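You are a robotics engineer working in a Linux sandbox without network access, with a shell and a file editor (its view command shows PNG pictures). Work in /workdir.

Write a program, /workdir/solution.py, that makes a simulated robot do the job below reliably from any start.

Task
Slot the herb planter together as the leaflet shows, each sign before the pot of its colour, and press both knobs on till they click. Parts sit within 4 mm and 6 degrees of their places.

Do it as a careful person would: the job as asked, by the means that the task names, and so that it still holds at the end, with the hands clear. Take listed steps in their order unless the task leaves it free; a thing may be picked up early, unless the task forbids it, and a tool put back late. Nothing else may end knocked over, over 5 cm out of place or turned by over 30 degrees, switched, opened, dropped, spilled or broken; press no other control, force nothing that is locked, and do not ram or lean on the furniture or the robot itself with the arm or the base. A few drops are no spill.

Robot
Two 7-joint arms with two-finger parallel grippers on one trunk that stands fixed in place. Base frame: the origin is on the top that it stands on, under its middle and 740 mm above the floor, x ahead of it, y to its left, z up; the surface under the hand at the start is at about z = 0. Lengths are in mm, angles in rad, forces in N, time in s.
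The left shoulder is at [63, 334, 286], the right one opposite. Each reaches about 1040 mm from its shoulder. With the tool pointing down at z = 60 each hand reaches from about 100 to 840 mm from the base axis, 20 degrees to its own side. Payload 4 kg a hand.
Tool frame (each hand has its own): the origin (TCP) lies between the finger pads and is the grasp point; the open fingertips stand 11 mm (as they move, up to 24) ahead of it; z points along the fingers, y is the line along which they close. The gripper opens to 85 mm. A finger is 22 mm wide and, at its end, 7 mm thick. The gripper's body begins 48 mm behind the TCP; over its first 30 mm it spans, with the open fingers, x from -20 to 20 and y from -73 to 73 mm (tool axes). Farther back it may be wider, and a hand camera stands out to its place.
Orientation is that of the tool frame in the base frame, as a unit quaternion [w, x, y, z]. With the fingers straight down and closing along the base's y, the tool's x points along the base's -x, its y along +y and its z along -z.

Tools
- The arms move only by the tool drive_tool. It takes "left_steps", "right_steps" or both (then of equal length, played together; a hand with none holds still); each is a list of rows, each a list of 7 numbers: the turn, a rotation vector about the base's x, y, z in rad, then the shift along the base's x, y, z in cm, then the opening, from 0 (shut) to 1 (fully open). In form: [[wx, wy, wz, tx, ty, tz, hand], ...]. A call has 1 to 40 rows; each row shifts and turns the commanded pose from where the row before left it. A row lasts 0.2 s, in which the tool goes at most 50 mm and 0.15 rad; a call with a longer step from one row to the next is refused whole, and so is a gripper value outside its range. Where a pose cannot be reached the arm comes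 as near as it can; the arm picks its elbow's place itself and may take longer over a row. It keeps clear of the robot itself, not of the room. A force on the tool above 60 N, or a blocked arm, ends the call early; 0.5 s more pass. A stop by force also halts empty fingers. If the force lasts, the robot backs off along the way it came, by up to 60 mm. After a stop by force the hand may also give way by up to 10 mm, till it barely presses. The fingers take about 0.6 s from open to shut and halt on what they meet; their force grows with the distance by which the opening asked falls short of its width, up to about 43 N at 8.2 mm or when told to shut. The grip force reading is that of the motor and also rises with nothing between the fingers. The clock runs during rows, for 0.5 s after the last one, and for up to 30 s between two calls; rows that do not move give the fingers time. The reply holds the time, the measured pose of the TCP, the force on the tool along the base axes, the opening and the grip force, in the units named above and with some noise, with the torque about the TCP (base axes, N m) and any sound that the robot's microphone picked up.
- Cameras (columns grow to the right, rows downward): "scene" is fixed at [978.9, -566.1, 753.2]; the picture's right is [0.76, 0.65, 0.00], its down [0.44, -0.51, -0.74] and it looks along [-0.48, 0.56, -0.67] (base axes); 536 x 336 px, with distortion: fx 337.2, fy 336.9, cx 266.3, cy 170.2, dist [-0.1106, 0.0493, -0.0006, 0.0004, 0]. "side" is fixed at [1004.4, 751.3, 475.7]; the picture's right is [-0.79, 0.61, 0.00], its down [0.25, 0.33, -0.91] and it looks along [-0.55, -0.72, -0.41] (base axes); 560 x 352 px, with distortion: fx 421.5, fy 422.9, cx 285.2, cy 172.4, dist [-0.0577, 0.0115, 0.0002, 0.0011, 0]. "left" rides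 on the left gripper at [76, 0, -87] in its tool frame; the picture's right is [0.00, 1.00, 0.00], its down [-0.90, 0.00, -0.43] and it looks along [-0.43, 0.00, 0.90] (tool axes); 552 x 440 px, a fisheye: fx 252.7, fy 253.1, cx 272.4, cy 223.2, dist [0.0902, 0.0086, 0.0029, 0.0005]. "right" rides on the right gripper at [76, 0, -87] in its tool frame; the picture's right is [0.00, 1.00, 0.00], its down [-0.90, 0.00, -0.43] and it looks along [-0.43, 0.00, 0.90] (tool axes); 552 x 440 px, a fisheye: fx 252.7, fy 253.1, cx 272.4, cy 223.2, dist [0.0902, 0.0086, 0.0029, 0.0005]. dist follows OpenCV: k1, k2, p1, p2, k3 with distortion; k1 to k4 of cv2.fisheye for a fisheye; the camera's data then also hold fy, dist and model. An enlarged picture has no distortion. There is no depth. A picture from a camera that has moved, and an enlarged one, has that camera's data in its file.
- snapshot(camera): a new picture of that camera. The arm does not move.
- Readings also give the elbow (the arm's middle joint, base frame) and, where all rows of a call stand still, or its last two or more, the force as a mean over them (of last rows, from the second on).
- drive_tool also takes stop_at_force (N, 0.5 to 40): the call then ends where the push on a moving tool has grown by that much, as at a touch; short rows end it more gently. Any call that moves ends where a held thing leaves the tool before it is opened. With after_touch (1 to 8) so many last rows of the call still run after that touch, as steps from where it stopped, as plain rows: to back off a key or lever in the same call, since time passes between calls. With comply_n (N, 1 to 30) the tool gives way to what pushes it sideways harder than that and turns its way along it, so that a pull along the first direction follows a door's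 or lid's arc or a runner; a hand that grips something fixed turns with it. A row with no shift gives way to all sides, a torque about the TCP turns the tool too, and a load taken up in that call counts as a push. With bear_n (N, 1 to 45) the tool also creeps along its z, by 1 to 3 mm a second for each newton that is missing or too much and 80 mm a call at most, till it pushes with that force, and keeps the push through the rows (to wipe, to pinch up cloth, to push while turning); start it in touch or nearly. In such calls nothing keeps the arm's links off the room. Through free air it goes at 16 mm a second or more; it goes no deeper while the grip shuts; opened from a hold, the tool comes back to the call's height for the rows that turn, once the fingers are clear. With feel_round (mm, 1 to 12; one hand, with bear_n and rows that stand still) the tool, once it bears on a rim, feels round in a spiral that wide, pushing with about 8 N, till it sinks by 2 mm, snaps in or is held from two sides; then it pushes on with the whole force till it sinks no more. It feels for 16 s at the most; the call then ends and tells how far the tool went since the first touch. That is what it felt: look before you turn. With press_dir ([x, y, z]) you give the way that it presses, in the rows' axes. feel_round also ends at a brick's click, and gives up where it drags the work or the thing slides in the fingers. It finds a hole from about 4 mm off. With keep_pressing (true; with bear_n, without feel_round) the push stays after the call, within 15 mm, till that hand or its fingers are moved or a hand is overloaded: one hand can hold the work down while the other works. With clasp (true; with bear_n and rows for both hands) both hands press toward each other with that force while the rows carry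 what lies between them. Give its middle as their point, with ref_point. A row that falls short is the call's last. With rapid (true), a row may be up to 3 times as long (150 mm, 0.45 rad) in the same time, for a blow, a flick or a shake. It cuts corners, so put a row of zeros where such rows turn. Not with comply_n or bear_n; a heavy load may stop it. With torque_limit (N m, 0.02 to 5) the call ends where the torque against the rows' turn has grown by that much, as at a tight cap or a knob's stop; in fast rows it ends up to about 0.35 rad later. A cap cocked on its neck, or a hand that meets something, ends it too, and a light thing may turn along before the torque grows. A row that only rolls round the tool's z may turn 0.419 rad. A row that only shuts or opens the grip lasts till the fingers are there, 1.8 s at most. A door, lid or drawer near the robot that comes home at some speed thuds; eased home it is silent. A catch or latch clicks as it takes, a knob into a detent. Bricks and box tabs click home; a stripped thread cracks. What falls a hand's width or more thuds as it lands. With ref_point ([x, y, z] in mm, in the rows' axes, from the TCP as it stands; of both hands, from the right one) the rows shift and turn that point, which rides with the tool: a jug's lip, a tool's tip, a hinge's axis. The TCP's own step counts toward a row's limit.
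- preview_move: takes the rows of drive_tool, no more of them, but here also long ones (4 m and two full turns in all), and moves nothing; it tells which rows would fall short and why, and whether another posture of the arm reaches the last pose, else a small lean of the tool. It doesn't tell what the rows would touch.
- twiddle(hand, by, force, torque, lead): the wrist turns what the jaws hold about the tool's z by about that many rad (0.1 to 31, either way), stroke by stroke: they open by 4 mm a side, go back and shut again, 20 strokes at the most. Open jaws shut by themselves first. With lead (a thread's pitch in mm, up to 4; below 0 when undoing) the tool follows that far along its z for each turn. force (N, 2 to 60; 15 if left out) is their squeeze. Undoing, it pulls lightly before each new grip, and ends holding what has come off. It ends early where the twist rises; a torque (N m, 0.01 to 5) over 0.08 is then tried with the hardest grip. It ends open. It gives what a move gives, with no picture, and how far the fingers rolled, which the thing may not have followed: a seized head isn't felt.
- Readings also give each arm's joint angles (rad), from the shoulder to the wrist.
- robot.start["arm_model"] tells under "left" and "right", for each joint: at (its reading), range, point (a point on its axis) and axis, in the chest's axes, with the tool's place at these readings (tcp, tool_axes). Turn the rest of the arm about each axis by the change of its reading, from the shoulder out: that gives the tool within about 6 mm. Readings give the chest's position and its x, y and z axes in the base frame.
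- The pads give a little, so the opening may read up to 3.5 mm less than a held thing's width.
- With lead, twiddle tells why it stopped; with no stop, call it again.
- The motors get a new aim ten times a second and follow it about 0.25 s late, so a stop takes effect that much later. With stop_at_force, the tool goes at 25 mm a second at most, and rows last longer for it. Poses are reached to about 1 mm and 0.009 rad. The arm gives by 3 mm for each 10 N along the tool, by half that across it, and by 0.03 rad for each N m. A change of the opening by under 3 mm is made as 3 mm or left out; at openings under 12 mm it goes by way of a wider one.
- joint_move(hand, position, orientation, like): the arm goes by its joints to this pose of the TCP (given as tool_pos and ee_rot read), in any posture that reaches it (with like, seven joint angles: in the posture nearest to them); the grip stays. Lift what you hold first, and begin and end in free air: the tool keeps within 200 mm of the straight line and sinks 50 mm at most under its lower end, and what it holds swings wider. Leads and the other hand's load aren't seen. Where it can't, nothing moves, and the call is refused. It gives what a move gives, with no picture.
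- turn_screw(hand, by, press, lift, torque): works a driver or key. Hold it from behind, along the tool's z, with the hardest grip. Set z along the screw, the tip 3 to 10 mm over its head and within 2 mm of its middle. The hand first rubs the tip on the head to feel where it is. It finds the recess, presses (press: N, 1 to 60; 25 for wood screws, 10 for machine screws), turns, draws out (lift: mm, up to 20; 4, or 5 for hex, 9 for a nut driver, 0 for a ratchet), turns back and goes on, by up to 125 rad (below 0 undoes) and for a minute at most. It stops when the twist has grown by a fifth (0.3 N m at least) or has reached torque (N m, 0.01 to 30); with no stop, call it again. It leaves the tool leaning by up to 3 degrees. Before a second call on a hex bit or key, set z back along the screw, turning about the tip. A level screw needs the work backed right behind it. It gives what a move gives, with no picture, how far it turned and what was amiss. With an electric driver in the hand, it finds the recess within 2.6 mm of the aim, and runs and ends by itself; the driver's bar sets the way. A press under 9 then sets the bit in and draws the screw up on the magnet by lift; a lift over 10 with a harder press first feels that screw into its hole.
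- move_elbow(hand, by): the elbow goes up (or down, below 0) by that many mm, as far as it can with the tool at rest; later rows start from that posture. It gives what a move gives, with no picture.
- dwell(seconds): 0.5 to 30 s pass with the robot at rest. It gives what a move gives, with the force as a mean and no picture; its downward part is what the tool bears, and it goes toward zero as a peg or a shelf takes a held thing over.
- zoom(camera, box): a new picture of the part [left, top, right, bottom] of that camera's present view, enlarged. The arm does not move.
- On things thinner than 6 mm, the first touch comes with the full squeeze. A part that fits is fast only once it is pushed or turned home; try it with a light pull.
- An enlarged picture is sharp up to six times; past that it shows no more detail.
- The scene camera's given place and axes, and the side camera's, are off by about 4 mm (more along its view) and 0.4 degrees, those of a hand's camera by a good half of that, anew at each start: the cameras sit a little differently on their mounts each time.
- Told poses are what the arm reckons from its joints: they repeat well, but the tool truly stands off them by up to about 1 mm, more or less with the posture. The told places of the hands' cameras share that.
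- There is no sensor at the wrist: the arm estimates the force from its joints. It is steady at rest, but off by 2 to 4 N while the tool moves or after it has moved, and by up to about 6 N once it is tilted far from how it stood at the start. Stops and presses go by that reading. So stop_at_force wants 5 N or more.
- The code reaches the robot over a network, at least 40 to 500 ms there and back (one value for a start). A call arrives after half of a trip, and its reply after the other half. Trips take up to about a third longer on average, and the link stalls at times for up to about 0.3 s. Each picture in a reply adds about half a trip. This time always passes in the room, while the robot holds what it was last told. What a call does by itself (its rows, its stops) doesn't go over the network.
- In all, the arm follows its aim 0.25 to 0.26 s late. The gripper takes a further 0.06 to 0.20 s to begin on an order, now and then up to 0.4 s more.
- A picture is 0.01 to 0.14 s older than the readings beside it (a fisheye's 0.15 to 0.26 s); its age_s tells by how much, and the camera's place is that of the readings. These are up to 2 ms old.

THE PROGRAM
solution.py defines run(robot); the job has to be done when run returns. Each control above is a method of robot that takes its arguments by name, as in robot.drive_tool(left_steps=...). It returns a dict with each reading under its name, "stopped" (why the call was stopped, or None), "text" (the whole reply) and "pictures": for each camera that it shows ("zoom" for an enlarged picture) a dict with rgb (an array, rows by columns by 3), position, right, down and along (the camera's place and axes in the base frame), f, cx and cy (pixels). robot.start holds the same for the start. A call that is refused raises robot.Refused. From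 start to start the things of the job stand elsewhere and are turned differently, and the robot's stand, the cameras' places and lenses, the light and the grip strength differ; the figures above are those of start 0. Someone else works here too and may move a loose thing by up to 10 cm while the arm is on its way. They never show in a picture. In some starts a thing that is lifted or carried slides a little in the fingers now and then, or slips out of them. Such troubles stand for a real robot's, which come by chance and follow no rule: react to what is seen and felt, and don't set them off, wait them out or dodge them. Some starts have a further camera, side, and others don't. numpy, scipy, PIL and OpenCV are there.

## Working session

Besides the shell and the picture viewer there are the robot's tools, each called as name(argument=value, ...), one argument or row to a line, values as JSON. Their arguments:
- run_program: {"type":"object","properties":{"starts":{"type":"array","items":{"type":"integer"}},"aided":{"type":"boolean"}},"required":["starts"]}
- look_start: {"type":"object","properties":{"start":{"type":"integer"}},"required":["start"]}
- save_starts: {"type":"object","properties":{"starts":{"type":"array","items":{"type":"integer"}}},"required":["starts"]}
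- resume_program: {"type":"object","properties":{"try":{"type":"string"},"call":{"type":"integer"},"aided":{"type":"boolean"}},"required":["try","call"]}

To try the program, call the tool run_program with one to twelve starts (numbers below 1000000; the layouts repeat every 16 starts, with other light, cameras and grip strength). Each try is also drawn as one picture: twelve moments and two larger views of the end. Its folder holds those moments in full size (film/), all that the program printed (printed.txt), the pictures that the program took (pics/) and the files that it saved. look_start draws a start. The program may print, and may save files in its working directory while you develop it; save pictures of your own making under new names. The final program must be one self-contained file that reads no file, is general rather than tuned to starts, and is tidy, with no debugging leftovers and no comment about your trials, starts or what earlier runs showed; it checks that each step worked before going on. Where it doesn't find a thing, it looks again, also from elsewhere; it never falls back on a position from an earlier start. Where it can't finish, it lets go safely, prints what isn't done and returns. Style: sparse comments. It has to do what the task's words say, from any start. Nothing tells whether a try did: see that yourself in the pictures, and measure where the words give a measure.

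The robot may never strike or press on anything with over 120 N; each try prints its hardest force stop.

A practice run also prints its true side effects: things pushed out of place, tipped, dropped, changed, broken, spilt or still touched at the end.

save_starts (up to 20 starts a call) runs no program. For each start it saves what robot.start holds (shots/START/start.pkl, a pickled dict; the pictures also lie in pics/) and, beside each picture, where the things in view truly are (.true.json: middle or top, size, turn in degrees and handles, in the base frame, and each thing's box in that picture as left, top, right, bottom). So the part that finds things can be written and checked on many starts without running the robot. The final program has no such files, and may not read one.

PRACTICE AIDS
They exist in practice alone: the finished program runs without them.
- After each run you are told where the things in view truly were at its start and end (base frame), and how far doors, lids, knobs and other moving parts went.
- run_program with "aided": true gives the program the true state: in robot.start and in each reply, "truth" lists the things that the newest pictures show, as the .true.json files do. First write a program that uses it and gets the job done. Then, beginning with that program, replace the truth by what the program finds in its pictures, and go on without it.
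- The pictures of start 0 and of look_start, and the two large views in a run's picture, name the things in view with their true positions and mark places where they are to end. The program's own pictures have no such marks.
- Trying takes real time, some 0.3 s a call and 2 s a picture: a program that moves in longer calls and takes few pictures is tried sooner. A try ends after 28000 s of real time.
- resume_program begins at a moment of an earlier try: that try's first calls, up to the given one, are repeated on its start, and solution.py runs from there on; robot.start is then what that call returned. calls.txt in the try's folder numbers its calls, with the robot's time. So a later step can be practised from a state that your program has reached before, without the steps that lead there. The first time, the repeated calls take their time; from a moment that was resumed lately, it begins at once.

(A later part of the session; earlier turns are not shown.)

```bash
cd /workdir && cat src/c_rig.py src/d_plan.py
```

```text
# ---------------------------------------------------------------- the robot

UPPER_ARM, FOREARM, WRIST = 421, 314, 310


class Trouble(Exception):
    """A step did not work out."""


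class Missing(Exception):
    """The job cannot go on."""


def other(hand):
    return HANDS[hand == "left"]


def unwrapped(yaw, near):
    return (yaw - near + np.pi) % (2 * np.pi) - np.pi + near


def yaw_of(T):
    return np.arctan2(T[..., 1, 0] + T[..., 0, 1], T[..., 0, 0] - T[..., 1, 1])


def lean_of(T):
    return swing(-Z, T[:3, 2])


def lens_pixels(lens, points):
    """Where points, given in a camera's own axes, fall in its plain picture."""
    k, radius = lens.get("dist", np.zeros(4)), norm(points[:, :2])
    theta = np.arctan2(radius, points[:, 2])
    t = theta.clip(0, 1.3) if lens.get("model") == "fisheye" else np.tan(theta.clip(0, 0.9))
    flat = unit(points[:, :2]) * (t * (1 + k[0] * t ** 2 + k[1] * t ** 4))[:, None]
    return flat * (lens["f"], lens.get("fy", lens["f"])) + (lens["cx"], lens["cy"])


class Rig:
    def __init__(self, robot):
        self.robot, self.state, self.sounds = robot, robot.start, []
        self.lenses = robot.start["pictures"]
        self.fixed = [name for name in self.lenses if name not in HANDS]
        self.mount = {name: np.eye(4) for name in self.lenses}
        self.bracket = {hand: inv(self.tool(hand)) @ camera_pose(self.lenses[hand]) for hand in HANDS}
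        self.aim = {hand: self.tool(hand) for hand in HANDS}
        self.jaws = {hand: min(85.0, self.opening(hand)) for hand in HANDS}
        chest = pose(np.transpose(robot.start["chest axes"]), robot.start["chest position"])
        self.shoulder = {hand: apply(chest, robot.start["arm_model"][hand]["point"][1]) for hand in HANDS}

    def call(self, control, **arguments):
        try:
            self.state = getattr(self.robot, control)(**arguments)
        except self.robot.Refused as refusal:
            raise Trouble(f"{control} was refused: {refusal}") from refusal
        self.sounds.append(str(self.state.get("heard")))

    def tool(self, hand):
        w, *xyz = self.state[f"{hand}_ee_rot"]
        return pose(Rotation.from_quat([*xyz, w]).as_matrix(), self.state[f"{hand}_tool_pos"])

    def opening(self, hand):
        return self.state[f"{hand}_opening"]

    def force(self, hand):
        return np.array(self.state[f"{hand}_wrist_force"])

    def joints(self, hand):
        return self.state[f"{hand}_joint angles"]

    def arm(self, hand, T):
        """The distance, bearing and elevation of the wrist from the shoulder, for tool poses."""
        line = T[..., :3, 3] - WRIST * T[..., :3, 2] - self.shoulder[hand]
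        return norm(line), np.arctan2(line[..., 1], line[..., 0]), np.arcsin(unit(line)[..., 2])

    def effort(self, hand, T):
        """How awkward tool poses are for an arm; infinite for those that it should not try."""
        span, bearing, rise = self.arm(hand, T)
        rise = rise - np.arccos(np.clip((span ** 2 + FOREARM ** 2 - UPPER_ARM ** 2) / (2 * span * FOREARM), -1, 1))
        forearm = np.stack([np.cos(bearing) * np.cos(rise), np.sin(bearing) * np.cos(rise), np.sin(rise)], -1)
        bend, lean = (np.arccos(np.clip((T[..., :3, 2] * way).sum(-1), -1, 1)) for way in (forearm, -Z))
        twist = np.abs(unwrapped(yaw_of(T) - bearing, 0))
        strain = np.maximum(span - 690, 0) / 45 + np.maximum(0.25 - bend, 0) * 4 + (twist / 2.6) ** 4
        possible = (span > 270) & (span < 728) & (bend < 1.95) & (twist < 2.6) & (lean < 1.3)
        return np.where(possible, lean + lean ** 2 + strain, np.inf)

    def path(self, hand, goals, speed):
        """Row by row poses through the goals, easing in and out and turning the way the wrist allows."""
        poses = [self.aim[hand]]
        twist = self.joints(hand)[6] * (-1 if hand == "left" else 1)
        yaw, lean = unwrapped(yaw_of(poses[0]), self.arm(hand, poses[0])[1] + twist), lean_of(poses[0])
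        for goal in goals:
            start = poses[-1][:3, 3]
            new_yaw, new_lean = unwrapped(yaw_of(goal), self.arm(hand, goal)[1]), lean_of(goal)
            rows = max(norm(goal[:3, 3] - start) / (0.2 * speed), (abs(new_yaw - yaw) + norm(new_lean - lean)) / 0.145)
            pace = np.r_[0.3, 0.7, np.ones(max(0, int(np.ceil(rows - 2)))), 0.7, 0.3] if rows > 0.3 else np.ones(1)
            for s in np.cumsum(pace) / pace.sum():
                R = rot(lean + s * (new_lean - lean)) @ rot(Z * (yaw + s * (new_yaw - yaw)))
                poses.append(pose(R, start + s * (goal[:3, 3] - start)) @ DOWN)
            yaw, lean = new_yaw, new_lean
        return poses[1:]

    def steps(self, hand, poses):
        rows = [np.r_[rotvec(b[:3, :3] @ a[:3, :3].T), (b - a)[:3, 3] / 10, self.jaws[hand] / 85]
                for a, b in zip([self.aim[hand], *poses], poses)]
        return {f"{hand}_steps": np.round(rows, 6).tolist()}

    def can_follow(self, hand, goals):
        poses = self.path(hand, goals, 1000)
        try:
            reply = self.robot.preview_move(**self.steps(hand, poses[::-(len(poses) // 40 + 1)][::-1]))
        except self.robot.Refused:
            return False
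        return "fall short" not in reply["text"]

    def drive(self, hand, poses, **options):
        """Plays the poses; tells whether all were played."""
        for first in range(0, len(poses), 40):
            chunk = poses[first:first + 40]
            self.call("drive_tool", **self.steps(hand, chunk), **options)
            self.aim[hand] = self.tool(hand) if self.state["stopped"] else chunk[-1]
            if self.state["stopped"]:
                return False
        return True

    def move(self, hand, *goals, speed=200):
        """Moves through free air, and keeps the reckoned aim in step with where the hand arrives."""
        goal = goals[-1]
        for route in (goals, [goal], [goal]):
            if not self.drive(hand, self.path(hand, route, speed) + [goal]):
                raise Trouble(f"the {hand} hand was stopped: {self.state['stopped']}")
            here = self.tool(hand)
            twist, offset = rotvec(here[:3, :3] @ goal[:3, :3].T), (here - goal)[:3, 3]
            if norm(offset) < 3 and norm(twist) < 0.04:
                self.aim[hand] = pose(rot(0.2 * twist) @ goal[:3, :3], goal[:3, 3] + 0.2 * offset)
                return
            note("  missed", offset, twist, self.force(hand))  #dev
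            self.aim[hand] = here
        raise Trouble(f"the {hand} hand did not get where it was sent")

    def creep(self, hand, goal, force, speed=25):
        """Moves till the goal or a touch; tells whether the way was free."""
        return self.drive(hand, self.path(hand, [goal], speed), stop_at_force=force)

    def grip(self, hand, opening):
        self.jaws[hand] = float(np.clip(opening, 0, 85))
        self.drive(hand, [self.aim[hand]] * 2)

    def relax(self, hand):
        """In free air: undoes a flipped wrist and lifts the elbow."""
        angles, here = self.joints(hand), self.tool(hand)
        if angles[5] < 0 or abs(angles[4]) > 1.5:
            self.call("joint_move", hand=hand, position=self.state[f"{hand}_tool_pos"],
                      orientation=self.state[f"{hand}_ee_rot"], like=[*self.robot.start[f"{hand}_joint angles"][:6], 0])
            self.aim[hand] = self.tool(hand)
        upper, line = self.state[f"{hand}_elbow"] - self.shoulder[hand], here[:3, 3] - self.shoulder[hand]
        if abs(upper @ unit(np.cross(Z, line))) > 110:
            self.call("move_elbow", hand=hand, by=100)
            self.aim[hand] = self.tool(hand)
            note("  elbow", hand, upper, self.state[f"{hand}_elbow"] - self.shoulder[hand], (self.tool(hand) - here)[:3, 3])  #dev

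    def view(self, camera, points, margin):
        """An enlarged picture of the points, or None if they are out of the camera's sight."""
        lens = self.lenses[camera]
        told = self.tool(camera) @ self.bracket[camera] if camera in HANDS else camera_pose(lens)
        local = apply(inv(told @ self.mount[camera]), np.atleast_2d(points))
        pixels, pad = lens_pixels(lens, local), (margin * lens["f"] / norm(local))[:, None]
        size = np.array(lens["rgb"].shape[1::-1])
        lo, hi = (pixels - pad).min(0).clip(0, size), (pixels + pad).max(0).clip(0, size)
        if (hi - lo).min() < 4:
            return None
        aspect = np.ones(2) if camera in HANDS else size / size[0]
        half = np.minimum(aspect * max(((hi - lo) / aspect).max(), size[0] / 7), size) / 2
        centre = ((lo + hi) / 2).clip(half, size - half)
        try:
            reply = self.robot.zoom(camera=camera, box=np.r_[centre - half, centre + half].round(1).tolist())
        except self.robot.Refused:
            return None
        grippers = [(gripper_shape(round(self.opening(hand))), self.tool(hand)) for hand in HANDS]
        return View(camera, reply["pictures"]["zoom"], self.mount[camera], grippers)

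    def views(self, cameras, points, margin=12):
        return [v for v in (self.view(camera, points, margin) for camera in cameras) if v]


# ---------------------------------------------------------------- room to move, and ways to hold

ROUND = ("pot", "knob")
ROOM_LO, ROOM_HI = np.array([60, -590]), np.array([860, 590])
MARGINS = (1, 4, 8, 14)
SPARE_OPENINGS = (16, 10, 7)
SHALLOWNESS = np.linspace(0, 0.5, 16)
MIDDLE, HOVER = np.array([500, 0, 0]), shift(z=80)

# The place, the line of closing, the width there, the most and the least that the fingertips
# reach past the place, and how much worse than the best pinch it is.
PINCHES = {
    "panel": [((0, 0, 118), X, 6, 26, 0, 0), ((0, 0, 112), Y, 28, 14, 1.5, 1.5), ((0, 0, 68), Y, 28, 12, 1.5, 1.2),
              ((0, -36, 25), X, 6, 10, 0, 1.5), ((0, 36, 25), X, 6, 10, 0, 1.5)],
    "rail": [((x, 0, 20), Y, 6, 11, 0, abs(x) / 50) for x in (0, -30, 30, -80, 80)]
            + [((x, 0, 18), Z, 36, 8, 1.5, 1 + abs(x) / 100) for x in (0, -25, 25, -50, 50, -85, 85)],
    "deck": [((x, 6, 3), X, 19, 12, 1.5, 0) for x in (-34, 34)]
            + [((0, y, 3), Z, 6, 8, 0, 1.5) for y in (-43, 43)],
    "bar": [((x, 0, 4.5), Y, 26, 11, 2, abs(x) / 50) for x in (0, -40, 40, -80, 80)]
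           + [((x, 0, 4.5), Z, 9, 8, 0, 1 + abs(x) / 100) for x in (0, -50, 50)],
    "pot": [((0, 0, 56), X, 56, 10, 3, 0), ((0, 0, 20), X, 47, 12, 0, 2), ((26, 0, 56), X, 4, 7, 3, 2)],
    "sign": [((0, y, 41), X, 52, 7, 1 + abs(y), abs(y) / 50) for y in (0, -5, 5)]
            + [((0, 0, 42), Y, 5, 8, 0, 1.2), ((0, 0, 13), X, 12, 6, 1, 0.5)],
    "knob": [((0, 0, 8), X, 22, 6, 1, 0)],
}

# How far a part that is already threaded may be left to sink by its own weight.
FREE_FALL = {"panel": 2, "rail": 5, "deck": 10, "pot": 12, "sign": 15, "bar": 5, "knob": 4}

# The tool's pose is in the part's frame; the opening is the one to come with.
Grasp = namedtuple("Grasp", "cost hand tool width opening")


def symmetries(part):
    about = shift(*part.shape.middle.round(1))
    if part.kind in ROUND:
        return np.array([turn(Z, a) for a in range(0, 360, 15)])
    axes = {"bar": (X, Y, Z), "deck": (Y,)}.get(part.kind, (Z,))
    return np.array([np.eye(4)] + [about @ turn(axis, 180) @ inv(about) for axis in axes])


def most_like(part, T, reference):
    """Of the poses that look the same as T, the nearest to a reference."""
    D = inv(T) @ reference
    if part.kind in ROUND:
        return T @ pose(rot(Z * np.arctan2(D[1, 0] - D[0, 1], D[0, 0] + D[1, 1])))
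    return T @ max(symmetries(part), key=lambda S: np.trace(S[:3, :3].T @ D[:3, :3]))


def resting_turns(kind):
    """The ways in which a part can lie on a flat top, the upright one first."""
    others = {"panel": [(Y, 90)], "rail": [(X, 90)], "bar": [(X, 90)], "sign": [(X, 90)], "deck": [],
              "pot": [(X, 82), (X, 180)], "knob": [(X, 90), (X, 180)]}[kind]
    return np.array([np.eye(4)] + [turn(*way) for way in others])


class Grip:
    """A way to pinch a part: tool poses in the part's frame, from the deepest to the shallowest."""

    def __init__(self, tool, width, slack, dislike):
        self.tool, self.width, self.dislike = tool, width, dislike
        self.back = np.linspace(0, slack, len(SHALLOWNESS))

    @cached_property
    def tools(self):
        return np.array([self.tool @ shift(z=-back) for back in self.back])


@lru_cache(None)
def grips_of(kind):
    grips = []
    spins, flips = (range(0, 360, 15), (0,)) if kind in ROUND else ((0,), (0, 180))
    for (place, line, width, most, least, dislike), spin in product(PINCHES[kind], spins):
        inward = -Y if line[2] else -Z
        start = turn(Z, spin) @ pose(np.column_stack([np.cross(line, inward), line, inward]), place)
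        for lean, flip in product([-8, 8, *range(0, 360, 15)], flips):
            tool = start @ turn(Y, lean) @ turn(Z, flip) @ shift(z=most - reach(width))
            grips.append(Grip(tool, width, most - least, dislike))
    return grips


@lru_cache(64)
def gripper_body(*openings):
    """Points on the gripper at these openings, and which of the margins each has to keep."""
    points = np.vstack([gripper_shape(opening).points for opening in openings])
    points = points[np.unique((points / 2).round(), axis=0, return_index=True)[1]]
    return points, (points[:, 2] < -20).astype(int) + (points[:, 2] < -100)


class Relief:
    """The heights of a cloud of points, widened by each of the margins."""

    def __init__(self, points, lo=ROOM_LO, hi=ROOM_HI, ground=0.0, margins=MARGINS):
        self.lo, self.size = lo, hi - lo
        points = points[((points[:, :2] > lo) & (points[:, :2] < hi)).all(1)]
        top, maps = np.full(self.size, ground, np.float32), []
        np.maximum.at(top, self.cells(points), points[:, 2].astype(np.float32))
        for margin, step in zip(margins, np.diff((0, *margins))):
            top = cv2.dilate(top, cv2.getStructuringElement(cv2.MORPH_ELLIPSE, (2 * step + 1,) * 2))
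            maps.append(top + 0.4 * margin)
        self.maps = np.array(maps)

    def cells(self, points):
        cell = (points[..., :2] - self.lo).astype(int).clip(0, self.size - 1)
        return cell[..., 0], cell[..., 1]

    def overlap(self, poses, points, margin):
        """For each pose of a body, how far it would have to rise to be clear."""
        points = apply_each(poses, points)
        return (self.maps[(margin, *self.cells(points))] - points[..., 2]).max(1)

    def bare_spot(self, near, radius):
        """The place nearest to a point that has most bare table round it, up to the radius."""
        room = cv2.distanceTransform((self.maps[1] < 4).astype(np.uint8), cv2.DIST_L2, 3)
        spots = np.array(list(product(range(380, 650, 10), range(-450, 451, 10), (0,))))
        return spots[np.argmax(np.minimum(room[self.cells(spots)], radius) - 0.05 * norm(spots - near))]


def overlap_ahead(cloud, tool, openings):
    """For each opening, how far short of a pose a gripper that comes along its fingers has to stop."""
    ahead = Relief(apply(inv(tool @ DOWN), cloud), np.array([-70, -95]), np.array([110, 95]), -999, MARGINS[:3])
    return np.array([ahead.overlap(DOWN[None], *gripper_body(opening))[0] for opening in openings])


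class Planner:
    """Weighs up ways to take one part and to seat it, among the other things as they stand."""

    def __init__(self, rig, part, things, seat):
        self.rig, self.part = rig, part
        others = np.vstack([thing.points for thing in things if thing is not part])
        self.cloud, self.relief = np.vstack([others, part.points]), Relief(others)
        self.seats, self.overlaps = seat @ symmetries(part), {}
        self.taking = lru_cache(None)(self.taking)

    def taking(self, grip):
        """For each depth of a grip, the cost of taking the part so and the opening to come with."""
        tools = self.part.T @ grip.tools
        openings = np.array([grip.width + spare for spare in SPARE_OPENINGS])
        clear = grip.back >= overlap_ahead(self.cloud, tools[0], openings)[:, None]
        clear &= np.abs(apply(tools[0], gripper_shape(85).hull)[:, 1]).max() < ROOM_HI[1]
        for row, opening in zip(clear, openings):
            row[row] = self.relief.overlap(tools[row], *gripper_body(grip.width, opening)) <= 0
        widest = clear.argmax(0)
        return np.where(clear.any(0), 0.2 * widest + SHALLOWNESS, np.inf), openings[widest]

    def release_height(self, tools, width, tight=False):
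        """How far above its seat a part has to be let go, for each tool pose."""
        key = (tools.round(2) + 0).tobytes(), width, tight
        if key not in self.overlaps:
            points, margins = gripper_body(width, width + SPARE_OPENINGS[-1])
            self.overlaps[key] = self.relief.overlap(tools, points, 0 if tight else margins).clip(0)
        return self.overlaps[key]

    def releasing(self, tools, width, tight=False):
        height = self.release_height(tools, width, tight) / FREE_FALL[self.part.kind]
        return np.where(height <= 1 + 0.2 * tight, 0.3 * height, np.inf)

    def grasps(self, hands, take=True, seat=True, count=8):
        """The cheapest grasps that serve to take the part, to seat it, or both."""
        grips, found = grips_of(self.part.kind), {}
        tools = np.array([grip.tool for grip in grips])
        bounds = np.array([grip.dislike for grip in grips]) + np.array(
            [(self.rig.effort(hand, HOVER @ self.seats[:, None] @ tools) if seat else np.zeros((1, 1)))
             + (self.rig.effort(hand, HOVER @ self.part.T @ tools) if take else 0) for hand in hands])
        enough = np.inf
        for h, s, g in np.column_stack(np.unravel_index(bounds.argsort(None), bounds.shape)):
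            if bounds[h, s, g] >= enough:
                break
            grip = grips[g]
            cost, openings = SHALLOWNESS, np.full(len(SHALLOWNESS), grip.width + SPARE_OPENINGS[0])
            release = self.releasing(self.seats[s] @ grip.tools, grip.width) if seat else 0
            if take and np.isfinite(release).any():
                cost, openings = self.taking(grip)
            cost = cost + release + bounds[h, s, g]
            k = cost.argmin()
            if cost[k] < found.get((h, g), [np.inf])[0]:
                found[h, g] = Grasp(cost[k], hands[h], grip.tools[k], grip.width, openings[k])
                if len(found) >= count:
                    enough = sorted(grasp.cost for grasp in found.values())[count - 1]
        return sorted(found.values(), key=lambda grasp: grasp.cost)[:count]

    def seatings(self, grasp):
        """The ways round in which a held part can be seated, each as a grasp, the best first."""
        tools = symmetries(self.part) @ grasp.tool
        costs = self.rig.effort(grasp.hand, HOVER @ self.seats[0] @ tools)
        roomy, tight = (self.releasing(self.seats[0] @ tools, grasp.width, tight) for tight in (False, True))
        costs = costs + np.minimum(roomy, tight + 0.5)
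        return [grasp._replace(tool=tools[k]) for k in costs.argsort() if np.isfinite(costs[k])]

    def gets_past(self, mover, holder):
        skin = moved(holder.tool, gripper_shape(holder.width).skin, 1)
        cloud = np.vstack([skin[:, :3] + 3 * skin[:, 3:6], self.part.shape.points])
        return overlap_ahead(cloud, mover.tool, [mover.opening])[0] <= 0

    def handovers(self, givers):
        """Pairs of grasps by which one hand can pass the part to the other, ready to be seated."""
        pairs = []
        for giver, taker in product(givers, self.grasps(HANDS, take=False, count=60)):
            half = np.radians(angle(giver.tool[:3, 2], taker.tool[:3, 2])) / 2
            if giver.hand != taker.hand and 0.6 < half < 1.1:
                pairs.append((giver.cost + taker.cost + half, giver, taker))
        for _, giver, taker in sorted(pairs, key=lambda pair: pair[0])[:1500]:
            if self.gets_past(taker, giver) and self.gets_past(giver, taker):
                yield giver, taker

    def at_bare_spot(self, turns, near):
        shape = self.part.shape
        poses = turns.copy()
        poses[:, :3, 3] = self.relief.bare_spot(near, shape.radius + 70) - turns[:, :3, :3] @ shape.middle
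        poses[:, 2, 3] += self.relief.overlap(poses, np.vstack([shape.hull, shape.points[::20]]), 1)
        return poses

    def meetings(self, giver, taker):
        """Poses of the part in the air at which both hands can hold it, the easiest first."""
        turns = np.array([pose(R) for R in Rotation.random(3000, RANDOM).as_matrix()])
        poses = self.at_bare_spot(turns, MIDDLE)
        costs = sum(self.rig.effort(grasp.hand, HOVER @ poses @ grasp.tool) for grasp in (giver, taker))
        for k in costs.argsort()[:np.isfinite(costs).sum()]:
            overlaps = [self.relief.overlap(poses[[k]] @ grasp.tool, gripper_body(85)[0], 3) for grasp in (giver, taker)]
            yield shift(z=np.max(overlaps, initial=0) + 35) @ poses[k]

    def set_downs(self, grasps):
        """Grasps with poses on bare table in which they can leave the part, the most upright first."""
        for rest in resting_turns(self.part.kind):
            turns = np.array([turn(Z, yaw) @ rest @ S for yaw in range(0, 360, 30) for S in symmetries(self.part)])
            poses = self.at_bare_spot(turns, self.part.middle * (1, 1, 0))
            for grasp in grasps:
                costs = self.rig.effort(grasp.hand, poses @ grasp.tool)
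                for k in costs.argsort()[:4]:
                    if costs[k] < 2.2 and self.relief.overlap(poses[[k]] @ grasp.tool, *gripper_body(grasp.width)) < 4:
                        yield grasp, poses[k]

    def ways_to_take(self, hands):
        """Grasps to take the part with: those that seat it directly, then those that need a new hold."""
        yield from self.grasps(hands)
        givers = self.grasps(hands, seat=False, count=500)
        yield from (giver for giver, _ in islice(self.handovers(givers), 4))
        yield from (giver for giver, _ in islice(self.set_downs(givers), 0, 40, 4))
```

```bash
cd /workdir && cat src/e_bench.py
```

```text
# ---------------------------------------------------------------- where things are

LOOKOUTS = ((490, 330, 320), (580, 190, 290), (400, 430, 290))
FOUND = 0.4
IN_HAND = (0.7, 3, 0.7), (2, 0.5, 2)
KNOB_TURNS = [turn(Z, yaw) @ turn(X, tilt) for tilt, step in ((0, 360), (20, 90), (90, 45), (180, 360))
              for yaw in range(0, 360, step)]
CORNERS = np.array(list(product((-1, 1), (-1, 1), (0,))))


def as_one(parts):
    whole = copy(parts[0])
    whole.shape = joined(parts)
    return whole


def move_along(parts, T):
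    """Moves parts together, so that the first comes to the given pose."""
    motion = T @ inv(parts[0].T)
    for part in parts:
        part.T = motion @ part.T


class Bench:
    """Keeps track of the things on the table and moves the hands among them."""

    def __init__(self, robot):
        self.rig = Rig(robot)
        self.cameras = list(self.rig.lenses)
        self.floor, self.leaflet = Part("floor"), Part("leaflet")
        self.panels = [Part("panel", None, (x, 0, 7), (u, 66, 6)) for x, u in ((-110, 62.5), (110, 110.5))]
        rails = [Part("rail", None, (0, y, 24), (0, v, 6)) for y, v in ((41, 76), (-41, 114))]
        self.deck, bar = Part("deck", None, (0, 0, 60), (0, -59.5, 20)), Part("bar", None, (0, 0, 138), (0, 33, 20))
        pots = [Part("pot", colour, (x, 6, 18), (*place, 6))
                for colour, x, place in zip(COLOURS, (-68, 0, 68), ((-97.5, 90), (-9.5, 90), (-53.5, 14)))]
        signs = [Part("sign", colour, (x, -31, 36), (*place, 6))
                 for colour, x, place in zip(COLOURS, (-68, 0, 68), SIGN_STANDS)]
        self.knobs = [Part("knob", None, (x, 0, 147)) for x in (-110, 110)]
        self.order = [*self.panels, *rails, self.deck, *pots, *signs, bar, *self.knobs]
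        self.kits = [[Part("pot board"), *self.panels, *pots, *signs], [Part("rail board"), *rails, self.deck, bar]]
        self.things = [self.floor, self.leaflet, *(kit[0] for kit in self.kits), *self.order]
        self.built = [self.floor]
        self.held = self.grasp = None

    def known(self, but=()):
        return [thing for thing in self.things if thing.T is not None and thing not in but]

    def relief(self, but):
        return Relief(np.vstack([np.zeros((1, 3))] + [thing.points for thing in self.known(but)]))

    def holds(self, hand):
        return self.held is not None and self.grasp.hand == hand

    def follow_hand(self):
        if self.held:
            self.held.T = self.rig.tool(self.grasp.hand) @ inv(self.grasp.tool)

    def look(self, points, margin=15, cameras=None):
        self.follow_hand()
        return self.rig.views(self.cameras if cameras is None else cameras, points, margin)

    def route(self, hand, goal):
        """Waypoints that lead over whatever stands between the hand and the goal."""
        body = gripper_body(round(self.rig.opening(hand)), round(self.rig.jaws[hand]))[0][::5]
        if self.holds(hand):
            body = np.vstack([body, apply(inv(self.grasp.tool), self.held.shape.points[::3])])
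        poses = np.array([self.rig.aim[hand], *self.rig.path(hand, [goal], 30)])
        heights = poses[:, 2, 3] + self.relief([self.held]).overlap(poses, body, 3) + 14
        top = heights.max()
        first, last = np.flatnonzero(heights > top - 25)[[0, -1]]

        def foot(slope):
            share = np.arange(len(slope)) / max(len(slope), 1)
            return ((slope - share * top) / (1 - share)).max() if len(slope) else top

        stops = [(0, foot(heights[:first])), (first, top), (last, top), (-1, foot(heights[:last:-1]))]
        if (heights <= poses[:, 2, 3]).all():
            return [goal]
        return [shift(z=max(0, height - poses[k, 2, 3])) @ poses[k] for k, height in stops] + [goal]

    def travel(self, hand, goal):
        self.rig.move(hand, *self.route(hand, goal), speed=120 if self.holds(hand) else 200)
        self.follow_hand()

    def park(self, hand, lookout=LOOKOUTS[0]):
        rig = self.rig
        goal = downward(np.multiply(lookout, (1, 1 if hand == "left" else -1, 1)), 0)
        if norm(apply(rig.tool(hand), 100 * X) - apply(goal, 100 * X)) < 8:
            return
        self.travel(hand, goal)
        if not self.holds(hand):
            rig.grip(hand, 85)
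            rig.relax(hand)

    def rating(self, views, part, scene):
        """From 0 to 1: how well the pictures bear a part's pose out, and it keeps out of other things."""
        core = apply(part.T, part.shape.skin[::5, :3] - 2 * part.shape.skin[::5, 3:6])
        near = [t for t in scene if norm(t.middle - part.middle) < t.shape.radius + part.shape.radius]
        clash = sum((t.shape.distance(apply(inv(t.T), core)) < 0).mean() for t in near) + (core[:, 2] < 0).mean()
        colour, likelihood = colour_agreement(views, part, scene), 1 if part.T[2, 2] > 0.7 else 0.93
        return agreement(views, [part], scene) * min(1, 0.3 + colour) * max(0, 1 - 2 * clash) * likelihood

    def choose(self, views, part, scene, poses, turns, shifts, frame=None):
        """Fits a part from each pose and keeps the best, favouring the first; gives its rating."""
        results = []
        for T in poses:
            if all(part.shape.gap(T, done) > 1.2 for _, done in results):
                part.T, trial = T, [copy(view) for view in views]
                freedom = Freedom([part], turns, shifts, shift(*part.middle) if frame is None else frame)
                fit(trial, [part], [freedom, *self.leeway(trial, part)], scene, (1.5, 0.5))
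                results.append((self.rating(trial, part, scene) - 0.03 * bool(results), part.T))
        note("    choose", part.name, np.array([r for r, _ in results]))  #dev
        rating, part.T = max(results, key=lambda result: result[0])
        return rating

    def leeway(self, views, part):
        """What is left of the cameras' errors; the nearer a camera is, the more it is trusted."""
        return [Freedom([view], 0.02, 0.6 if norm(view.eye - part.middle) > 260 else 0.05) for view in views]

    def confirm(self, part):
        """Takes a close look at a loose part; tells whether it is about where it is thought to be."""
        before, scene, views = part.T, self.known([part]), self.look(part.points)
        tilt = np.degrees(6 / part.shape.radius)
        guesses = around(part.shape, before, 2000, tilt, (8, 8, 3))
        poses = [before, *search(views, part.shape, guesses, tolerance=5, count=2)]
        if part.kind == "knob":
            poses += [shift(*apply(poses[1], part.shape.middle)) @ T @ shift(*-part.shape.middle) for T in KNOB_TURNS]
        rating = self.choose(views, part, scene, poses, tilt / 2, 2)
        part.T = most_like(part, part.T, before) if rating > FOUND else before
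        dbg("confirm " + part.name, views, [part], self.things, rating)  #dev
        return rating > FOUND

    def tiles(self, near, size):
        """Places to look at, from each lookout in turn: the likeliest, then all over the table."""
        grid = np.array(list(product(np.arange(230 + size, 780, 1.8 * size), np.arange(size - 580, 600, 1.8 * size), [0])))
        for lookout in LOOKOUTS:
            for hand in sorted(HANDS, key=lambda h: abs(self.rig.aim[h][1, 3])):
                self.park(hand, lookout)
            yield from [near * (1, 1, 0), *grid[norm(grid - near).argsort()]]

    def find_group(self, parts, near, cameras):
        """Finds things that stand together, flat on the table."""
        whole, scene, flat = as_one(parts), self.known(parts), np.array([1, 1, 0])
        for centre in self.tiles(near, 200):
            views = self.look(centre + 190 * CORNERS, 12, cameras)
            if views:
                guesses = around(whole.shape, shift(*centre), 30000, 180 * Z, 200 * flat)
                poses = search(views, whole.shape, guesses, scene, Z, flat, tolerance=20, count=3)
                rating = self.choose(views, whole, scene, poses, (0.2, 0.2, 2), (4, 4, 2))
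                dbg("group " + whole.name, views, parts[:0], self.things, rating)  #dev
                if rating > FOUND:
                    return move_along(parts, shift(*whole.T[:2, 3]) @ turn(Z, heading(whole.T)))
        raise Missing(f"the {whole.name} was not found")

    def find_loose(self, part, near):
        """Finds a part that may lie in any way."""
        shape, scene, relief = part.shape, self.known([part]), self.relief([part, self.held])
        rests, count = resting_turns(part.kind), 20000 if part.kind == "knob" else 40000
        for centre in self.tiles(near, 130):
            views = self.look(centre + 130 * CORNERS + 30 * Z, shape.radius / 2 + 20)
            tilts = RANDOM.normal(0, 0.4, (count, 3)) * (RANDOM.random((count, 1)) < 0.4)
            guesses = scatter(shape, rests[RANDOM.integers(len(rests), size=count)], tilts, np.zeros(3))
            guesses = scatter(shape, guesses, np.outer(RANDOM.uniform(-np.pi, np.pi, count), Z), np.zeros(3))
            guesses[:, :3, 3] = centre + RANDOM.uniform(-130, 130, (count, 3)) - guesses[:, :3, :3] @ shape.middle
            guesses[:, 2, 3] += relief.overlap(guesses, shape.hull, 1) - 1.5
            poses = search(views, shape, guesses, scene, tolerance=np.clip(shape.radius / 3, 7, 20), count=4)
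            rating = self.choose(views, part, scene, poses, 5, 3)
            dbg("loose " + part.name, views, [part], self.things, rating)  #dev
            if rating > FOUND / 3 and self.confirm(part):
                return
        part.T = None
        raise Missing(f"the {part.name} was not found")

    def find_leaflet(self):
        """The leaflet only matters as something to keep clear of."""
        sheet, flat, place = self.leaflet, np.array([1, 1, 0]), shift(300) @ turn(Z, 90)
        views = self.look(apply(place, sheet.shape.hull), 90)
        guesses = around(sheet.shape, place, 12000, 35 * Z, (130, 200, 0))
        poses = search(views, sheet.shape, guesses, self.known(), Z, flat, tolerance=20, count=3)
        rating = self.choose(views, sheet, self.known([sheet]), poses, 1, 3)
        dbg("leaflet", views, [sheet], self.things, rating)  #dev
        if rating < FOUND / 2:
            sheet.T = None

    def register(self, views):
        """Moves views together till they show the floor where it is thought to be."""
        floor = copy(self.floor)
        guesses = around(floor.shape, floor.T, 4000, (0, 0, 3), (20, 20, 8))
        poses = search(views, floor.shape, guesses, turns=Z, tolerance=8, count=3)
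        if self.choose(views, floor, [], poses, (0.3, 0.3, 1), 3) < FOUND:
            raise Trouble("the floor is not where it was")
        offset, freedom = inv(floor.T) @ self.floor.T, Freedom(views, 0.03, 0.15, self.floor.T)
        freedom.move(np.r_[rotvec(offset[:3, :3]), offset[:3, 3]])
        return freedom

    def calibrate(self):
        """Measures how the cameras sit on their mounts, from looks at the floor from several sides."""
        rig, floor, looks, freedoms = self.rig, self.floor, {}, []
        for hand in HANDS:
            self.park(other(hand))
            bearing, looks[hand] = np.degrees(rig.arm(hand, downward(floor.middle, 0))[1]), []
            for yaw in (80, 0, -80):
                self.travel(hand, downward(floor.middle + 130 * Z, bearing / 2 + yaw) @ shift(-15))
                views = [v for x in (-70, 70) for v in self.look(apply(floor.T, (x, 0, 18)), 75, [hand])]
                freedoms.append(self.register(views))
                looks[hand] += views
            freedoms.append(Freedom(looks[hand], 0.05, 0.5, floor.T))
            self.park(hand)
        for camera in rig.fixed:
            looks[camera] = self.look(floor.points, 30, [camera])
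            freedoms.append(self.register(looks[camera]))
        mounts = {camera: Freedom(views, *((0.25, 2.5) if camera in HANDS else (0.4, 5))) for camera, views in looks.items()}
        views = sum(looks.values(), [])
        fit(views, [floor], [*freedoms, *mounts.values(), Freedom([floor], 2 * Z, (6, 6, 0))], (), (1.0, 0.5, 0.3))
        dbg("calib", views, [floor], self.things, np.array([agreement([v], [floor]) for v in views]))  #dev
        if min(agreement([view], [floor]) for view in views) < 0.7 * FOUND:
            raise Trouble("the cameras disagree about the floor")
        for camera, mount in mounts.items():
            rig.mount[camera] = rig.mount[camera] @ mount.motion

    def sharpen_fixed_cameras(self):
        parts = [self.floor, *self.kits[0], *self.kits[1]]
        looks = {camera: [v for group in (self.built, *self.kits) for v in self.look(group[0].points, 40, [camera])]
                 for camera in self.cameras}
        freedoms = {camera: Freedom(views, *((0.02, 0.3) if camera in HANDS else (0.3, 4))) for camera, views in looks.items()}
        boards = [Freedom(kit, Z, (2, 2, 0), kit[0].T) for kit in self.kits]
        fit(sum(looks.values(), []), parts, [*freedoms.values(), *boards], self.known())
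        dbg("sharpen", sum(looks.values(), []), parts, self.things, np.array([agreement([v], parts) for v in sum(looks.values(), [])]))  #dev
        for camera in self.rig.fixed:
            self.rig.mount[camera] = self.rig.mount[camera] @ freedoms[camera].motion

    def survey(self):
        for thing in self.things:
            thing.T = None
        for hand in HANDS:
            self.rig.move(hand, shift(z=max(0, LOOKOUTS[0][2] - self.rig.aim[hand][2, 3])) @ self.rig.aim[hand])
        self.floor.T = shift(z=-100)
        self.find_group(self.built, MIDDLE, ["left"])
        if heading(self.floor.T) < 0:
            self.floor.T = self.floor.T @ turn(Z, 180)
        self.calibrate()
        for kit, side in zip(self.kits, (Y, -Y)):
            for part in kit:
                part.T = shift(z=-200) @ part.stored
            self.find_group(kit, MIDDLE + 300 * side, HANDS)
        self.sharpen_fixed_cameras()
        self.find_leaflet()
        for knob in self.knobs:
            self.find_loose(knob, apply(self.kits[0][0].T, (107, -56, 0)))

    def review(self):
        """Checks where everything is, and looks for whatever has moved."""
        for hand in sorted(HANDS, key=lambda h: self.rig.aim[h][2, 3]):
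            self.park(hand)
        for group in (self.built, *self.kits):
            views, before = self.look(np.vstack([part.points for part in group])), group[0].T
            fit(views, group, [Freedom(group, Z, (2, 2, 0), before), *self.leeway(views, group[0])], self.known())
            dbg("review", views, group, self.things, agreement(views, group, self.known()))  #dev
            if agreement(views, group, self.known()) < FOUND:
                self.find_group(group, group[0].middle, self.cameras)
                if group is self.built and self.deck not in group:
                    move_along(group, most_like(self.floor, self.floor.T, before))
        gone = {part: part.middle for part in self.order
                if part not in self.built and part is not self.held and not self.confirm(part)}
        for part in gone:
            self.unpack(part)
            part.T = None
        for part, place in gone.items():
            self.find_loose(part, place)

    def unpack(self, part):
        self.kits = [[thing for thing in kit if thing is not part] for kit in self.kits]

    def mates(self, part):
        """The points of a part that lead the way, and the places on the planter that take them."""
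        x, y, _ = part.seat[:3, 3]
        tabs = [apply(panel.T, (0, 0, 150)) for panel in self.panels]
        if part.kind == "panel":
            return np.outer((-24, 24), Y), apply(self.floor.T, [(x, -24, 18), (x, 24, 18)])
        if part.kind == "rail":
            return np.outer((-110, 110), X), np.array([apply(panel.T, (0, y, 53)) for panel in self.panels])
        if part.kind in ("deck", "bar"):
            return np.outer((-110, 110), X), np.array(tabs)
        return np.zeros((1, 3)), np.array([tabs[int(x > 0)] if part.kind == "knob" else apply(self.deck.T, (x, y, 6))])

    def mouth(self, part):
        """A part's pose as it begins to enter its place."""
        tips, holes = self.mates(part)
        yaw = heading(self.floor.T)
        if len(tips) > 1:
            yaw = np.degrees(np.arctan2(*(holes[1] - holes[0])[1::-1]) - np.arctan2(*(tips[1] - tips[0])[1::-1]))
        return shift(*holes.mean(0)) @ turn(Z, yaw)

    def refit_planter(self, views, focus):
        """Fits the planter, with the play of its joints, together with the part in the hand."""
        base = shift(*self.floor.T[:2, 3]) @ turn(Z, heading(self.floor.T))
        move_along(self.built, base)
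        freedoms = [Freedom(self.built, (0.1, 0.1, 1), (2, 2, 0.7), base), *self.leeway(views, focus)]
        for part in self.built[1:]:
            if part.kind == "panel":
                freedoms.append(Freedom([part], (0.1, 1, 0.3), (0.2, 0.2, 0.1), part.T @ shift(z=11)))
            else:
                part.T = base @ part.seat
                freedoms.append(Freedom([part], (0.05 if part is self.deck else 0.5, 0.05, 0.2), (0.4, 0.4, 0.1)))
        if self.held:
            freedoms.append(Freedom([self.held], *IN_HAND, self.rig.tool(self.grasp.hand)))
        fit(views, self.built + [self.held] * bool(self.held), freedoms, self.known())
        return agreement(views, self.built, self.known()) > FOUND

    def refit_held(self, views):
        """Measures how the part lies in the fingers; it may have slid along them."""
        part, tool = self.held, self.rig.tool(self.grasp.hand)
        before, scene, along = part.T, self.known([part]), X + Z
        for count, turns, shifts in ((1500, 8, 10), (15000, 90, 60)):
            guesses = around(part.shape, before, count, turns * Y, shifts * along, tool)
            poses = search(views, part.shape, guesses, (), Y, along, tool, 3 + shifts / 6, 2)
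            rating = self.choose(views, part, scene, [before, *poses], *IN_HAND, tool)
            if rating > FOUND:
                break
        part.T = most_like(part, part.T, before)
        self.grasp = self.grasp._replace(tool=inv(part.T) @ tool)
        dbg("held " + part.name, views, [part], self.things, rating)  #dev
        if rating < FOUND / 2:
            raise Trouble(f"the {part.name} cannot be made out in the hand")

    def gauge(self):
        """Measures the held part and its place against each other."""
        part, hand = self.held, self.grasp.hand
        self.follow_hand()
        holes = self.mates(part)[1]
        views = self.look(np.vstack([part.points, holes]), 25, [hand])
        for points in holes if np.ptp(holes, axis=0).max() > 100 else [holes]:
            views += self.look(points, 35, [hand])
        views += self.look(np.vstack([part.points, self.floor.points]), 10, [c for c in self.cameras if c != hand])
        self.refit_held(views)
        steady = self.refit_planter(views, part)
        dbg("gauge " + part.name, views, self.built + [part], self.things, np.array([agreement(views, self.built, self.known())] + [agreement([v], [part], self.known()) for v in views]))  #dev
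        if not steady:
            raise Trouble("the planter is not where it was")
        self.grasp = self.grasp._replace(tool=inv(part.T) @ self.rig.tool(hand))

    def is_seated(self, part):
        """Looks at a part that was left in the planter, and notes how it lies."""
        seat, scene = self.floor.T @ part.seat, self.known([part])
        views = self.look(apply(seat, part.shape.hull), 25)
        guesses = around(part.shape, shift(z=8) @ seat, 2500, np.degrees(7 / part.shape.radius), (3, 3, 10))
        rating = self.choose(views, part, scene, [seat, *search(views, part.shape, guesses, tolerance=5, count=2)], 1.5, 1)
        part.T = most_like(part, part.T, seat)
        off = inv(seat) @ part.T
        dbg("seated " + part.name, views, [part], self.things, np.r_[rating, off[:3, 3], np.degrees(rotvec(off[:3, :3]))])  #dev
        return (rating > 0.7 * FOUND and norm(part.middle - apply(seat, part.shape.middle)) < 3.2
                and norm(rotvec(off[:3, :3])) < np.radians(12 if part.kind == "knob" else 5.5))
```

```bash
cd /workdir && cat src/f_job.py; cat dev/hooks.py; cat build.sh
```

```text
# ---------------------------------------------------------------- the job

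NUDGES = ((0, 0), (0, 0), (0, 1), (0, -1), (1, 0), (-1, 0))


class Job(Bench):
    def planner(self, part):
        return Planner(self.rig, part, self.known(), self.floor.T @ part.seat)

    def standoff(self, part, grasp, gap):
        """The tool pose from which the fingertips have that far to go to the part."""
        points = apply(inv(grasp.tool), part.shape.points)
        nearest = points[norm(points[:, :2]) < 45, 2].min()
        return part.T @ grasp.tool @ shift(z=nearest - reach(grasp.opening) - gap)

    def plan_grasp(self, part, hands):
        for grasp in self.planner(part).ways_to_take(hands):
            self.park(other(grasp.hand))
            way = self.route(grasp.hand, self.standoff(part, grasp, 30))
            if self.rig.can_follow(grasp.hand, way + [part.T @ grasp.tool]):
                note("  grasp", grasp.hand, round(grasp.cost, 2), grasp.width, grasp.opening, "tip", apply(grasp.tool, (0, 0, reach(grasp.width))), "z", grasp.tool[:3, 2], "yaw", np.degrees(yaw_of(part.T @ grasp.tool)).round())  #dev
                return grasp
        raise Trouble(f"there is no way to take the {part.name}")

    def close_on(self, part, grasp):
        """Comes along the fingers and pinches the part; gives the grasp as it came out."""
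        rig, hand, goal = self.rig, grasp.hand, part.T @ grasp.tool
        rig.move(hand, self.standoff(part, grasp, 8), speed=100)
        if not rig.creep(hand, goal, 8):
            note("  touched", (inv(goal) @ rig.tool(hand))[:3, 3], rig.force(hand))  #dev
            if norm((rig.tool(hand) - goal)[:3, 3]) > 4:
                raise Trouble(f"the fingers met something on their way to the {part.name}")
            rig.move(hand, rig.tool(hand) @ shift(z=reach(grasp.opening) - reach(grasp.width) - 0.5))
        rig.grip(hand, 0)
        note("  grip", rig.opening(hand), rig.force(hand))  #dev
        if abs(rig.opening(hand) + 1 - grasp.width) > 3.5 or rig.opening(hand) < 1.5:
            rig.grip(hand, grasp.opening)
            raise Trouble(f"the fingers did not get the {part.name}")
        return grasp._replace(tool=grasp.tool @ shift(*(inv(goal) @ rig.tool(hand))[:3, 3] * (X + Z)))

    def pick(self, part):
        hands = HANDS
        for _ in range(3):
            grasp, planned = self.plan_grasp(part, hands), part.T
            hands = [grasp.hand]
            self.rig.jaws[grasp.hand] = grasp.opening
            self.travel(grasp.hand, self.standoff(part, grasp, 30))
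            if not self.confirm(part):
                raise Trouble(f"the {part.name} is not where it was")
            if part.shape.gap(part.T, planned) < 2.5:
                break
        self.grasp, self.held = self.close_on(part, grasp), part
        self.unpack(part)
        self.rig.move(grasp.hand, shift(z=35) @ self.rig.aim[grasp.hand], speed=45)
        self.follow_hand()
        self.refit_held(self.look(part.points, 25))

    def let_go(self, opening, way, distance):
        hand = self.grasp.hand
        self.follow_hand()
        self.held = None
        self.rig.grip(hand, opening)
        self.rig.move(hand, shift(*way * distance) @ self.rig.aim[hand], speed=80)

    def line_up(self, target):
        """Brings the leading points of the held part over their places, as closely as the arm can."""
        rig, hand, tips = self.rig, self.grasp.hand, self.mates(self.held)[0]
        goal = target @ self.grasp.tool
        for attempt in range(6):
            self.follow_hand()
            miss = apply(self.held.T, tips) - apply(target, tips)
            if norm(miss[:, :2]).max() < 0.55:
                break
            if attempt:
                goal = pose(goal[:3, :3], rig.aim[hand][:3, 3] - 0.6 * miss.mean(0))
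            rig.move(hand, goal)
        self.follow_hand()
        note("  lined up", attempt, norm((apply(self.held.T, tips) - apply(target, tips))[:, :2]))  #dev

    def insert(self, part):
        rig, hand = self.rig, self.grasp.hand
        self.travel(hand, shift(z=25) @ self.mouth(part) @ self.grasp.tool)
        self.gauge()
        for attempt, nudge in enumerate(NUDGES):
            rig.move(hand, shift(z=4) @ self.mouth(part) @ self.grasp.tool, speed=70)
            self.gauge()
            self.line_up(self.mouth(part) @ shift(*nudge, 3))
            seat, top = self.floor.T @ part.seat, rig.aim[hand]
            early = self.planner(part).release_height((seat @ self.grasp.tool)[None], self.grasp.width, True)[0]
            early = min(early, FREE_FALL[part.kind] + 3)
            way = part.T[2, 3] - seat[2, 3] - (early or -3.5)
            free = rig.creep(hand, shift(z=-way) @ top, 15 if attempt else 10, speed=15 + way / 10)
            self.check_hold()
            if free and rig.force(hand)[2] < 4:
                self.refit_held(self.look(part.points, 25))
            short = part.T[2, 3] - seat[2, 3] - early
            note("  in", free, "early", round(early, 1), "short", round(short, 1), "tilt", round(angle(part.T[:3, 2], Z), 1), rig.force(hand))  #dev
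            if short < (4 if part.kind == "knob" else 2.5) and norm((part.T - seat)[:2, 3]) < 4:
                return self.let_go(self.grasp.width + SPARE_OPENINGS[-1], Z, part.shape.hi[2] / 3 + 35)
            rig.move(hand, top, speed=40)
        raise Trouble(f"the {part.name} does not go in")

    def check_hold(self):
        self.follow_hand()
        if self.held and self.rig.opening(self.grasp.hand) < 1.5:
            part, self.held = self.held, None
            raise Trouble(f"the {part.name} slipped out of the fingers")

    def hand_over(self, part, planner, taker):
        rig, giver = self.rig, self.grasp.hand
        for meeting in islice(planner.meetings(self.grasp, taker), 8):
            if (rig.can_follow(giver, self.route(giver, meeting @ self.grasp.tool))
                    and rig.can_follow(taker.hand, [meeting @ taker.tool @ shift(z=-back) for back in (90, 0)])):
                break
        else:
            return False
        self.travel(giver, meeting @ self.grasp.tool)
        rig.jaws[taker.hand] = taker.opening
        rig.move(taker.hand, *self.route(taker.hand, self.standoff(part, taker, 130)), self.standoff(part, taker, 35))
        self.check_hold()
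        self.refit_held(self.look(part.points, 25))
        taker = self.close_on(part, taker)
        opening, self.grasp = self.grasp.opening, taker
        rig.grip(giver, opening)
        rig.move(giver, rig.aim[giver] @ shift(z=-130), speed=100)
        self.park(giver)
        self.check_hold()
        return True

    def set_down(self, part, planner):
        rig, hand = self.rig, self.grasp.hand
        for _, place in islice(planner.set_downs([self.grasp]), 8):
            above = shift(z=15) @ place @ self.grasp.tool
            if rig.can_follow(hand, self.route(hand, above) + [place @ self.grasp.tool]):
                self.travel(hand, above)
                break
        self.lower_and_let_go()

    def lower_and_let_go(self):
        hand = self.grasp.hand
        self.follow_hand()
        self.rig.creep(hand, shift(z=-4 - self.held.points[:, 2].min()) @ self.rig.aim[hand], 8)
        self.let_go(self.grasp.opening, -self.rig.aim[hand][:3, 2], 70)

    def use_hold(self, part):
        """Seats the held part if its grasp allows; else gets a better one. Tells whether it was put in."""
        planner, hand = self.planner(part), self.grasp.hand
        self.park(other(hand))
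        for grasp in planner.seatings(self.grasp)[:6]:
            over = shift(z=25) @ self.mouth(part) @ grasp.tool
            if self.rig.can_follow(hand, [over, planner.seats[0] @ grasp.tool]):
                self.grasp = grasp
                self.insert(part)
                return True
        if not any(self.hand_over(part, planner, taker) for _, taker in islice(planner.handovers([self.grasp]), 3)):
            self.set_down(part, planner)
        return False

    def press(self, knob):
        """Pushes on a knob with the shut fingertips, harder and harder, till it clicks."""
        rig, top = self.rig, apply(knob.T, (0, 0, knob.shape.hi[2]))
        ways = [(hand, downward(top + reach(0) * Z, yaw)) for hand in HANDS for yaw in range(-90, 91, 30)]
        hand, touch = min(ways, key=lambda way: rig.effort(way[0], way[1]) + norm((rig.aim[way[0]] - way[1])[:3, 3]) / 900)
        self.park(other(hand))
        rig.jaws[hand] = 0
        self.travel(hand, shift(z=12) @ touch)
        rig.move(hand, shift(z=2) @ touch, speed=30)
        for _ in range(18):
            note("  press", (rig.tool(hand) - touch)[:3, 3], (rig.aim[hand] - touch)[:3, 3], rig.force(hand), rig.sounds[-1])  #dev
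            if self.clicked() or rig.force(hand)[2] > 50:
                break
            drift = (rig.tool(hand) - touch)[:2, 3]
            if not rig.drive(hand, [shift(*-0.7 * drift, -3) @ rig.aim[hand]] * 2):
                break
        rig.move(hand, touch, shift(z=40) @ touch, speed=50)

    def clicked(self):
        return any("snap" in sound or "click" in sound for sound in self.rig.sounds)

    def attempt(self, part):
        """Does the next thing that a part needs; tells whether it is in place now."""
        if part is not self.held and not (part.kind == "knob" and part.shape.gap(part.T, self.floor.T @ part.seat) < 4):
            self.pick(part)
        if self.held:
            self.rig.sounds.clear()
            if not self.use_hold(part):
                return False
        self.refit_planter(self.look(np.vstack([thing.points for thing in self.built + [part]])), part)
        if not self.is_seated(part):
            raise Trouble(f"the {part.name} does not sit in its place")
        if part.kind == "knob":
            self.press(part)
            if not self.clicked():
                raise Trouble("the knob has not clicked")
        return True

    def recover(self):
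        rig = self.rig
        rig.call("dwell", seconds=1.5)
        self.follow_hand()
        if self.held and rig.opening(self.grasp.hand) < 1.5:
            self.held = None
        for hand in HANDS:
            if rig.tool(hand)[2, 3] < 260:
                way = Z if self.holds(hand) else -rig.tool(hand)[:3, 2]
                rig.drive(hand, rig.path(hand, [shift(*50 * way) @ rig.aim[hand]], 60))
        self.review()

    def install(self, part):
        troubled = False
        for _ in range(12):
            try:
                note("==", part.name, self.rig.state["t"])  #dev
                if troubled:
                    self.recover()
                    troubled = False
                if self.attempt(part):
                    return self.built.append(part)
            except Trouble as trouble:
                print(f"{part.name}: {trouble}")
                troubled = True
        raise Missing(f"the {part.name} could not be put in")

    def prepare(self):
        for _ in range(3):
            try:
                return self.survey()
            except Trouble as trouble:
                print(f"survey: {trouble}")
        raise Missing("the table could not be surveyed")

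    def stand_clear(self):
        for step in [self.lower_and_let_go] * bool(self.held) + [lambda h=hand: self.park(h) for hand in HANDS]:
            try:
                step()
            except Trouble as trouble:
                print(trouble)


def run(robot):
    job = Job(robot)
    try:
        job.prepare()
        for part in job.order:
            job.install(part)
    except Missing as reason:
        print(f"Stopping: {reason}")
    finally:
        job.stand_clear()
    undone = [part.name for part in job.order if part not in job.built or not job.is_seated(part)]
    print("Not done: " + ", ".join(undone) if undone else "The planter is assembled and both knobs have clicked.")


import pickle,time,traceback,builtins
np.set_printoptions(precision=2,suppress=True,linewidth=200)
SPENT={};NCALL=[0];LOG=[];DBG=[];_out=open('out.txt','w');TRUTH=[None];_c0=time.process_time()
def note(*a,**k): builtins.print(NCALL[0],*a,**k,file=_out,flush=True)
def print(*a): note('PRINT',*a);builtins.print(*[str(x)[:150] for x in a])
_vi=View.__init__
def _init(self,camera,picture,mount,grippers):
    _vi(self,camera,picture,mount,grippers);self.n=NCALL[0]
View.__init__=_init
_KINDS=['floor','panel','rail','panel','rail','deck','bar','green pot','green sign','orange pot','orange sign','purple pot','purple sign','knob','knob']
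def err(p):
    if not TRUTH[0] or p.name not in _KINDS or p.T is None: return ''
    c=apply(p.T,(0,0,p.shape.hi[2]/2));t=min((t for t in TRUTH[0] if p.kind in t['name'] and 'board' not in t['name']),key=lambda t:norm(c-t['centre']),default=None)
    if t is None: return ''
    return f"err {c-t['centre']} yaw {0 if p.kind in ROUND else (heading(p.T)-t['yaw']+90)%180-90:.1f} tilt {angle(p.T[:3,2],Z):.1f}/{t.get('tilt')}"
def dbg(tag,views,parts,scene,info=''):
    note(f'  [{len(DBG)}]',tag,np.round(info,2),err(parts[-1]) if parts else '','cpu %.0f'%(time.process_time()-_c0))
    DBG.append((tag,NCALL[0],[(v.n,v.camera,v.T.copy()) for v in views],[(p.kind,p.colour,p.T.copy(),p in parts) for p in dict.fromkeys([*parts,*scene]) if p.T is not None]))
class Spy:
    def __init__(s,r):
        s._r=r;s.start=dict(r.start);s.Refused=r.Refused;LOG.append((0,'start',{},{a:b for a,b in r.start.items() if a!='pictures'}));TRUTH[0]=r.start.get('truth')
        if 'NOSIDE' in globals(): s.start['pictures']={a:b for a,b in r.start['pictures'].items() if a!='side'}
    def __getattr__(s,name):
        def f(**k):
            t=time.time();r=getattr(s._r,name)(**k);NCALL[0]+=1;SPENT.setdefault(k.get('camera',name),[]).append(time.time()-t)
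            if 'left_tool_pos' in r and r.get('truth'):TRUTH[0]=r['truth']
            if name=='preview_move' and 'fall short' in r['text']:note('  preview:',r['text'][:200].replace('\n',' '))
            LOG.append((NCALL[0],name,k,{a:b for a,b in r.items() if a!='pictures'} if name!='zoom' else {}));return r
        return f
_run=run
def run(robot):
    t=time.time();c=time.process_time()
    try:_run(Spy(robot))
    except BaseException:
        note(traceback.format_exc());raise
    finally:
        note({k:(len(v),round(sum(v))) for k,v in SPENT.items()})
        pickle.dump(LOG,open('log.pkl','wb'));pickle.dump(DBG,open('dbg.pkl','wb'))
        builtins.print('real %.0f s cpu %.0f s'%(time.time()-t,time.process_time()-c))
#!/bin/bash
# build.sh final | dev [extra files]
cd /workdir
if [ "$1" = final ]; then cat src/*.py | grep -v '#dev$' > solution.py; else shift; cat src/*.py dev/hooks.py "$@" > solution.py; fi
python3 -m py_compile solution.py && wc -l solution.py
```

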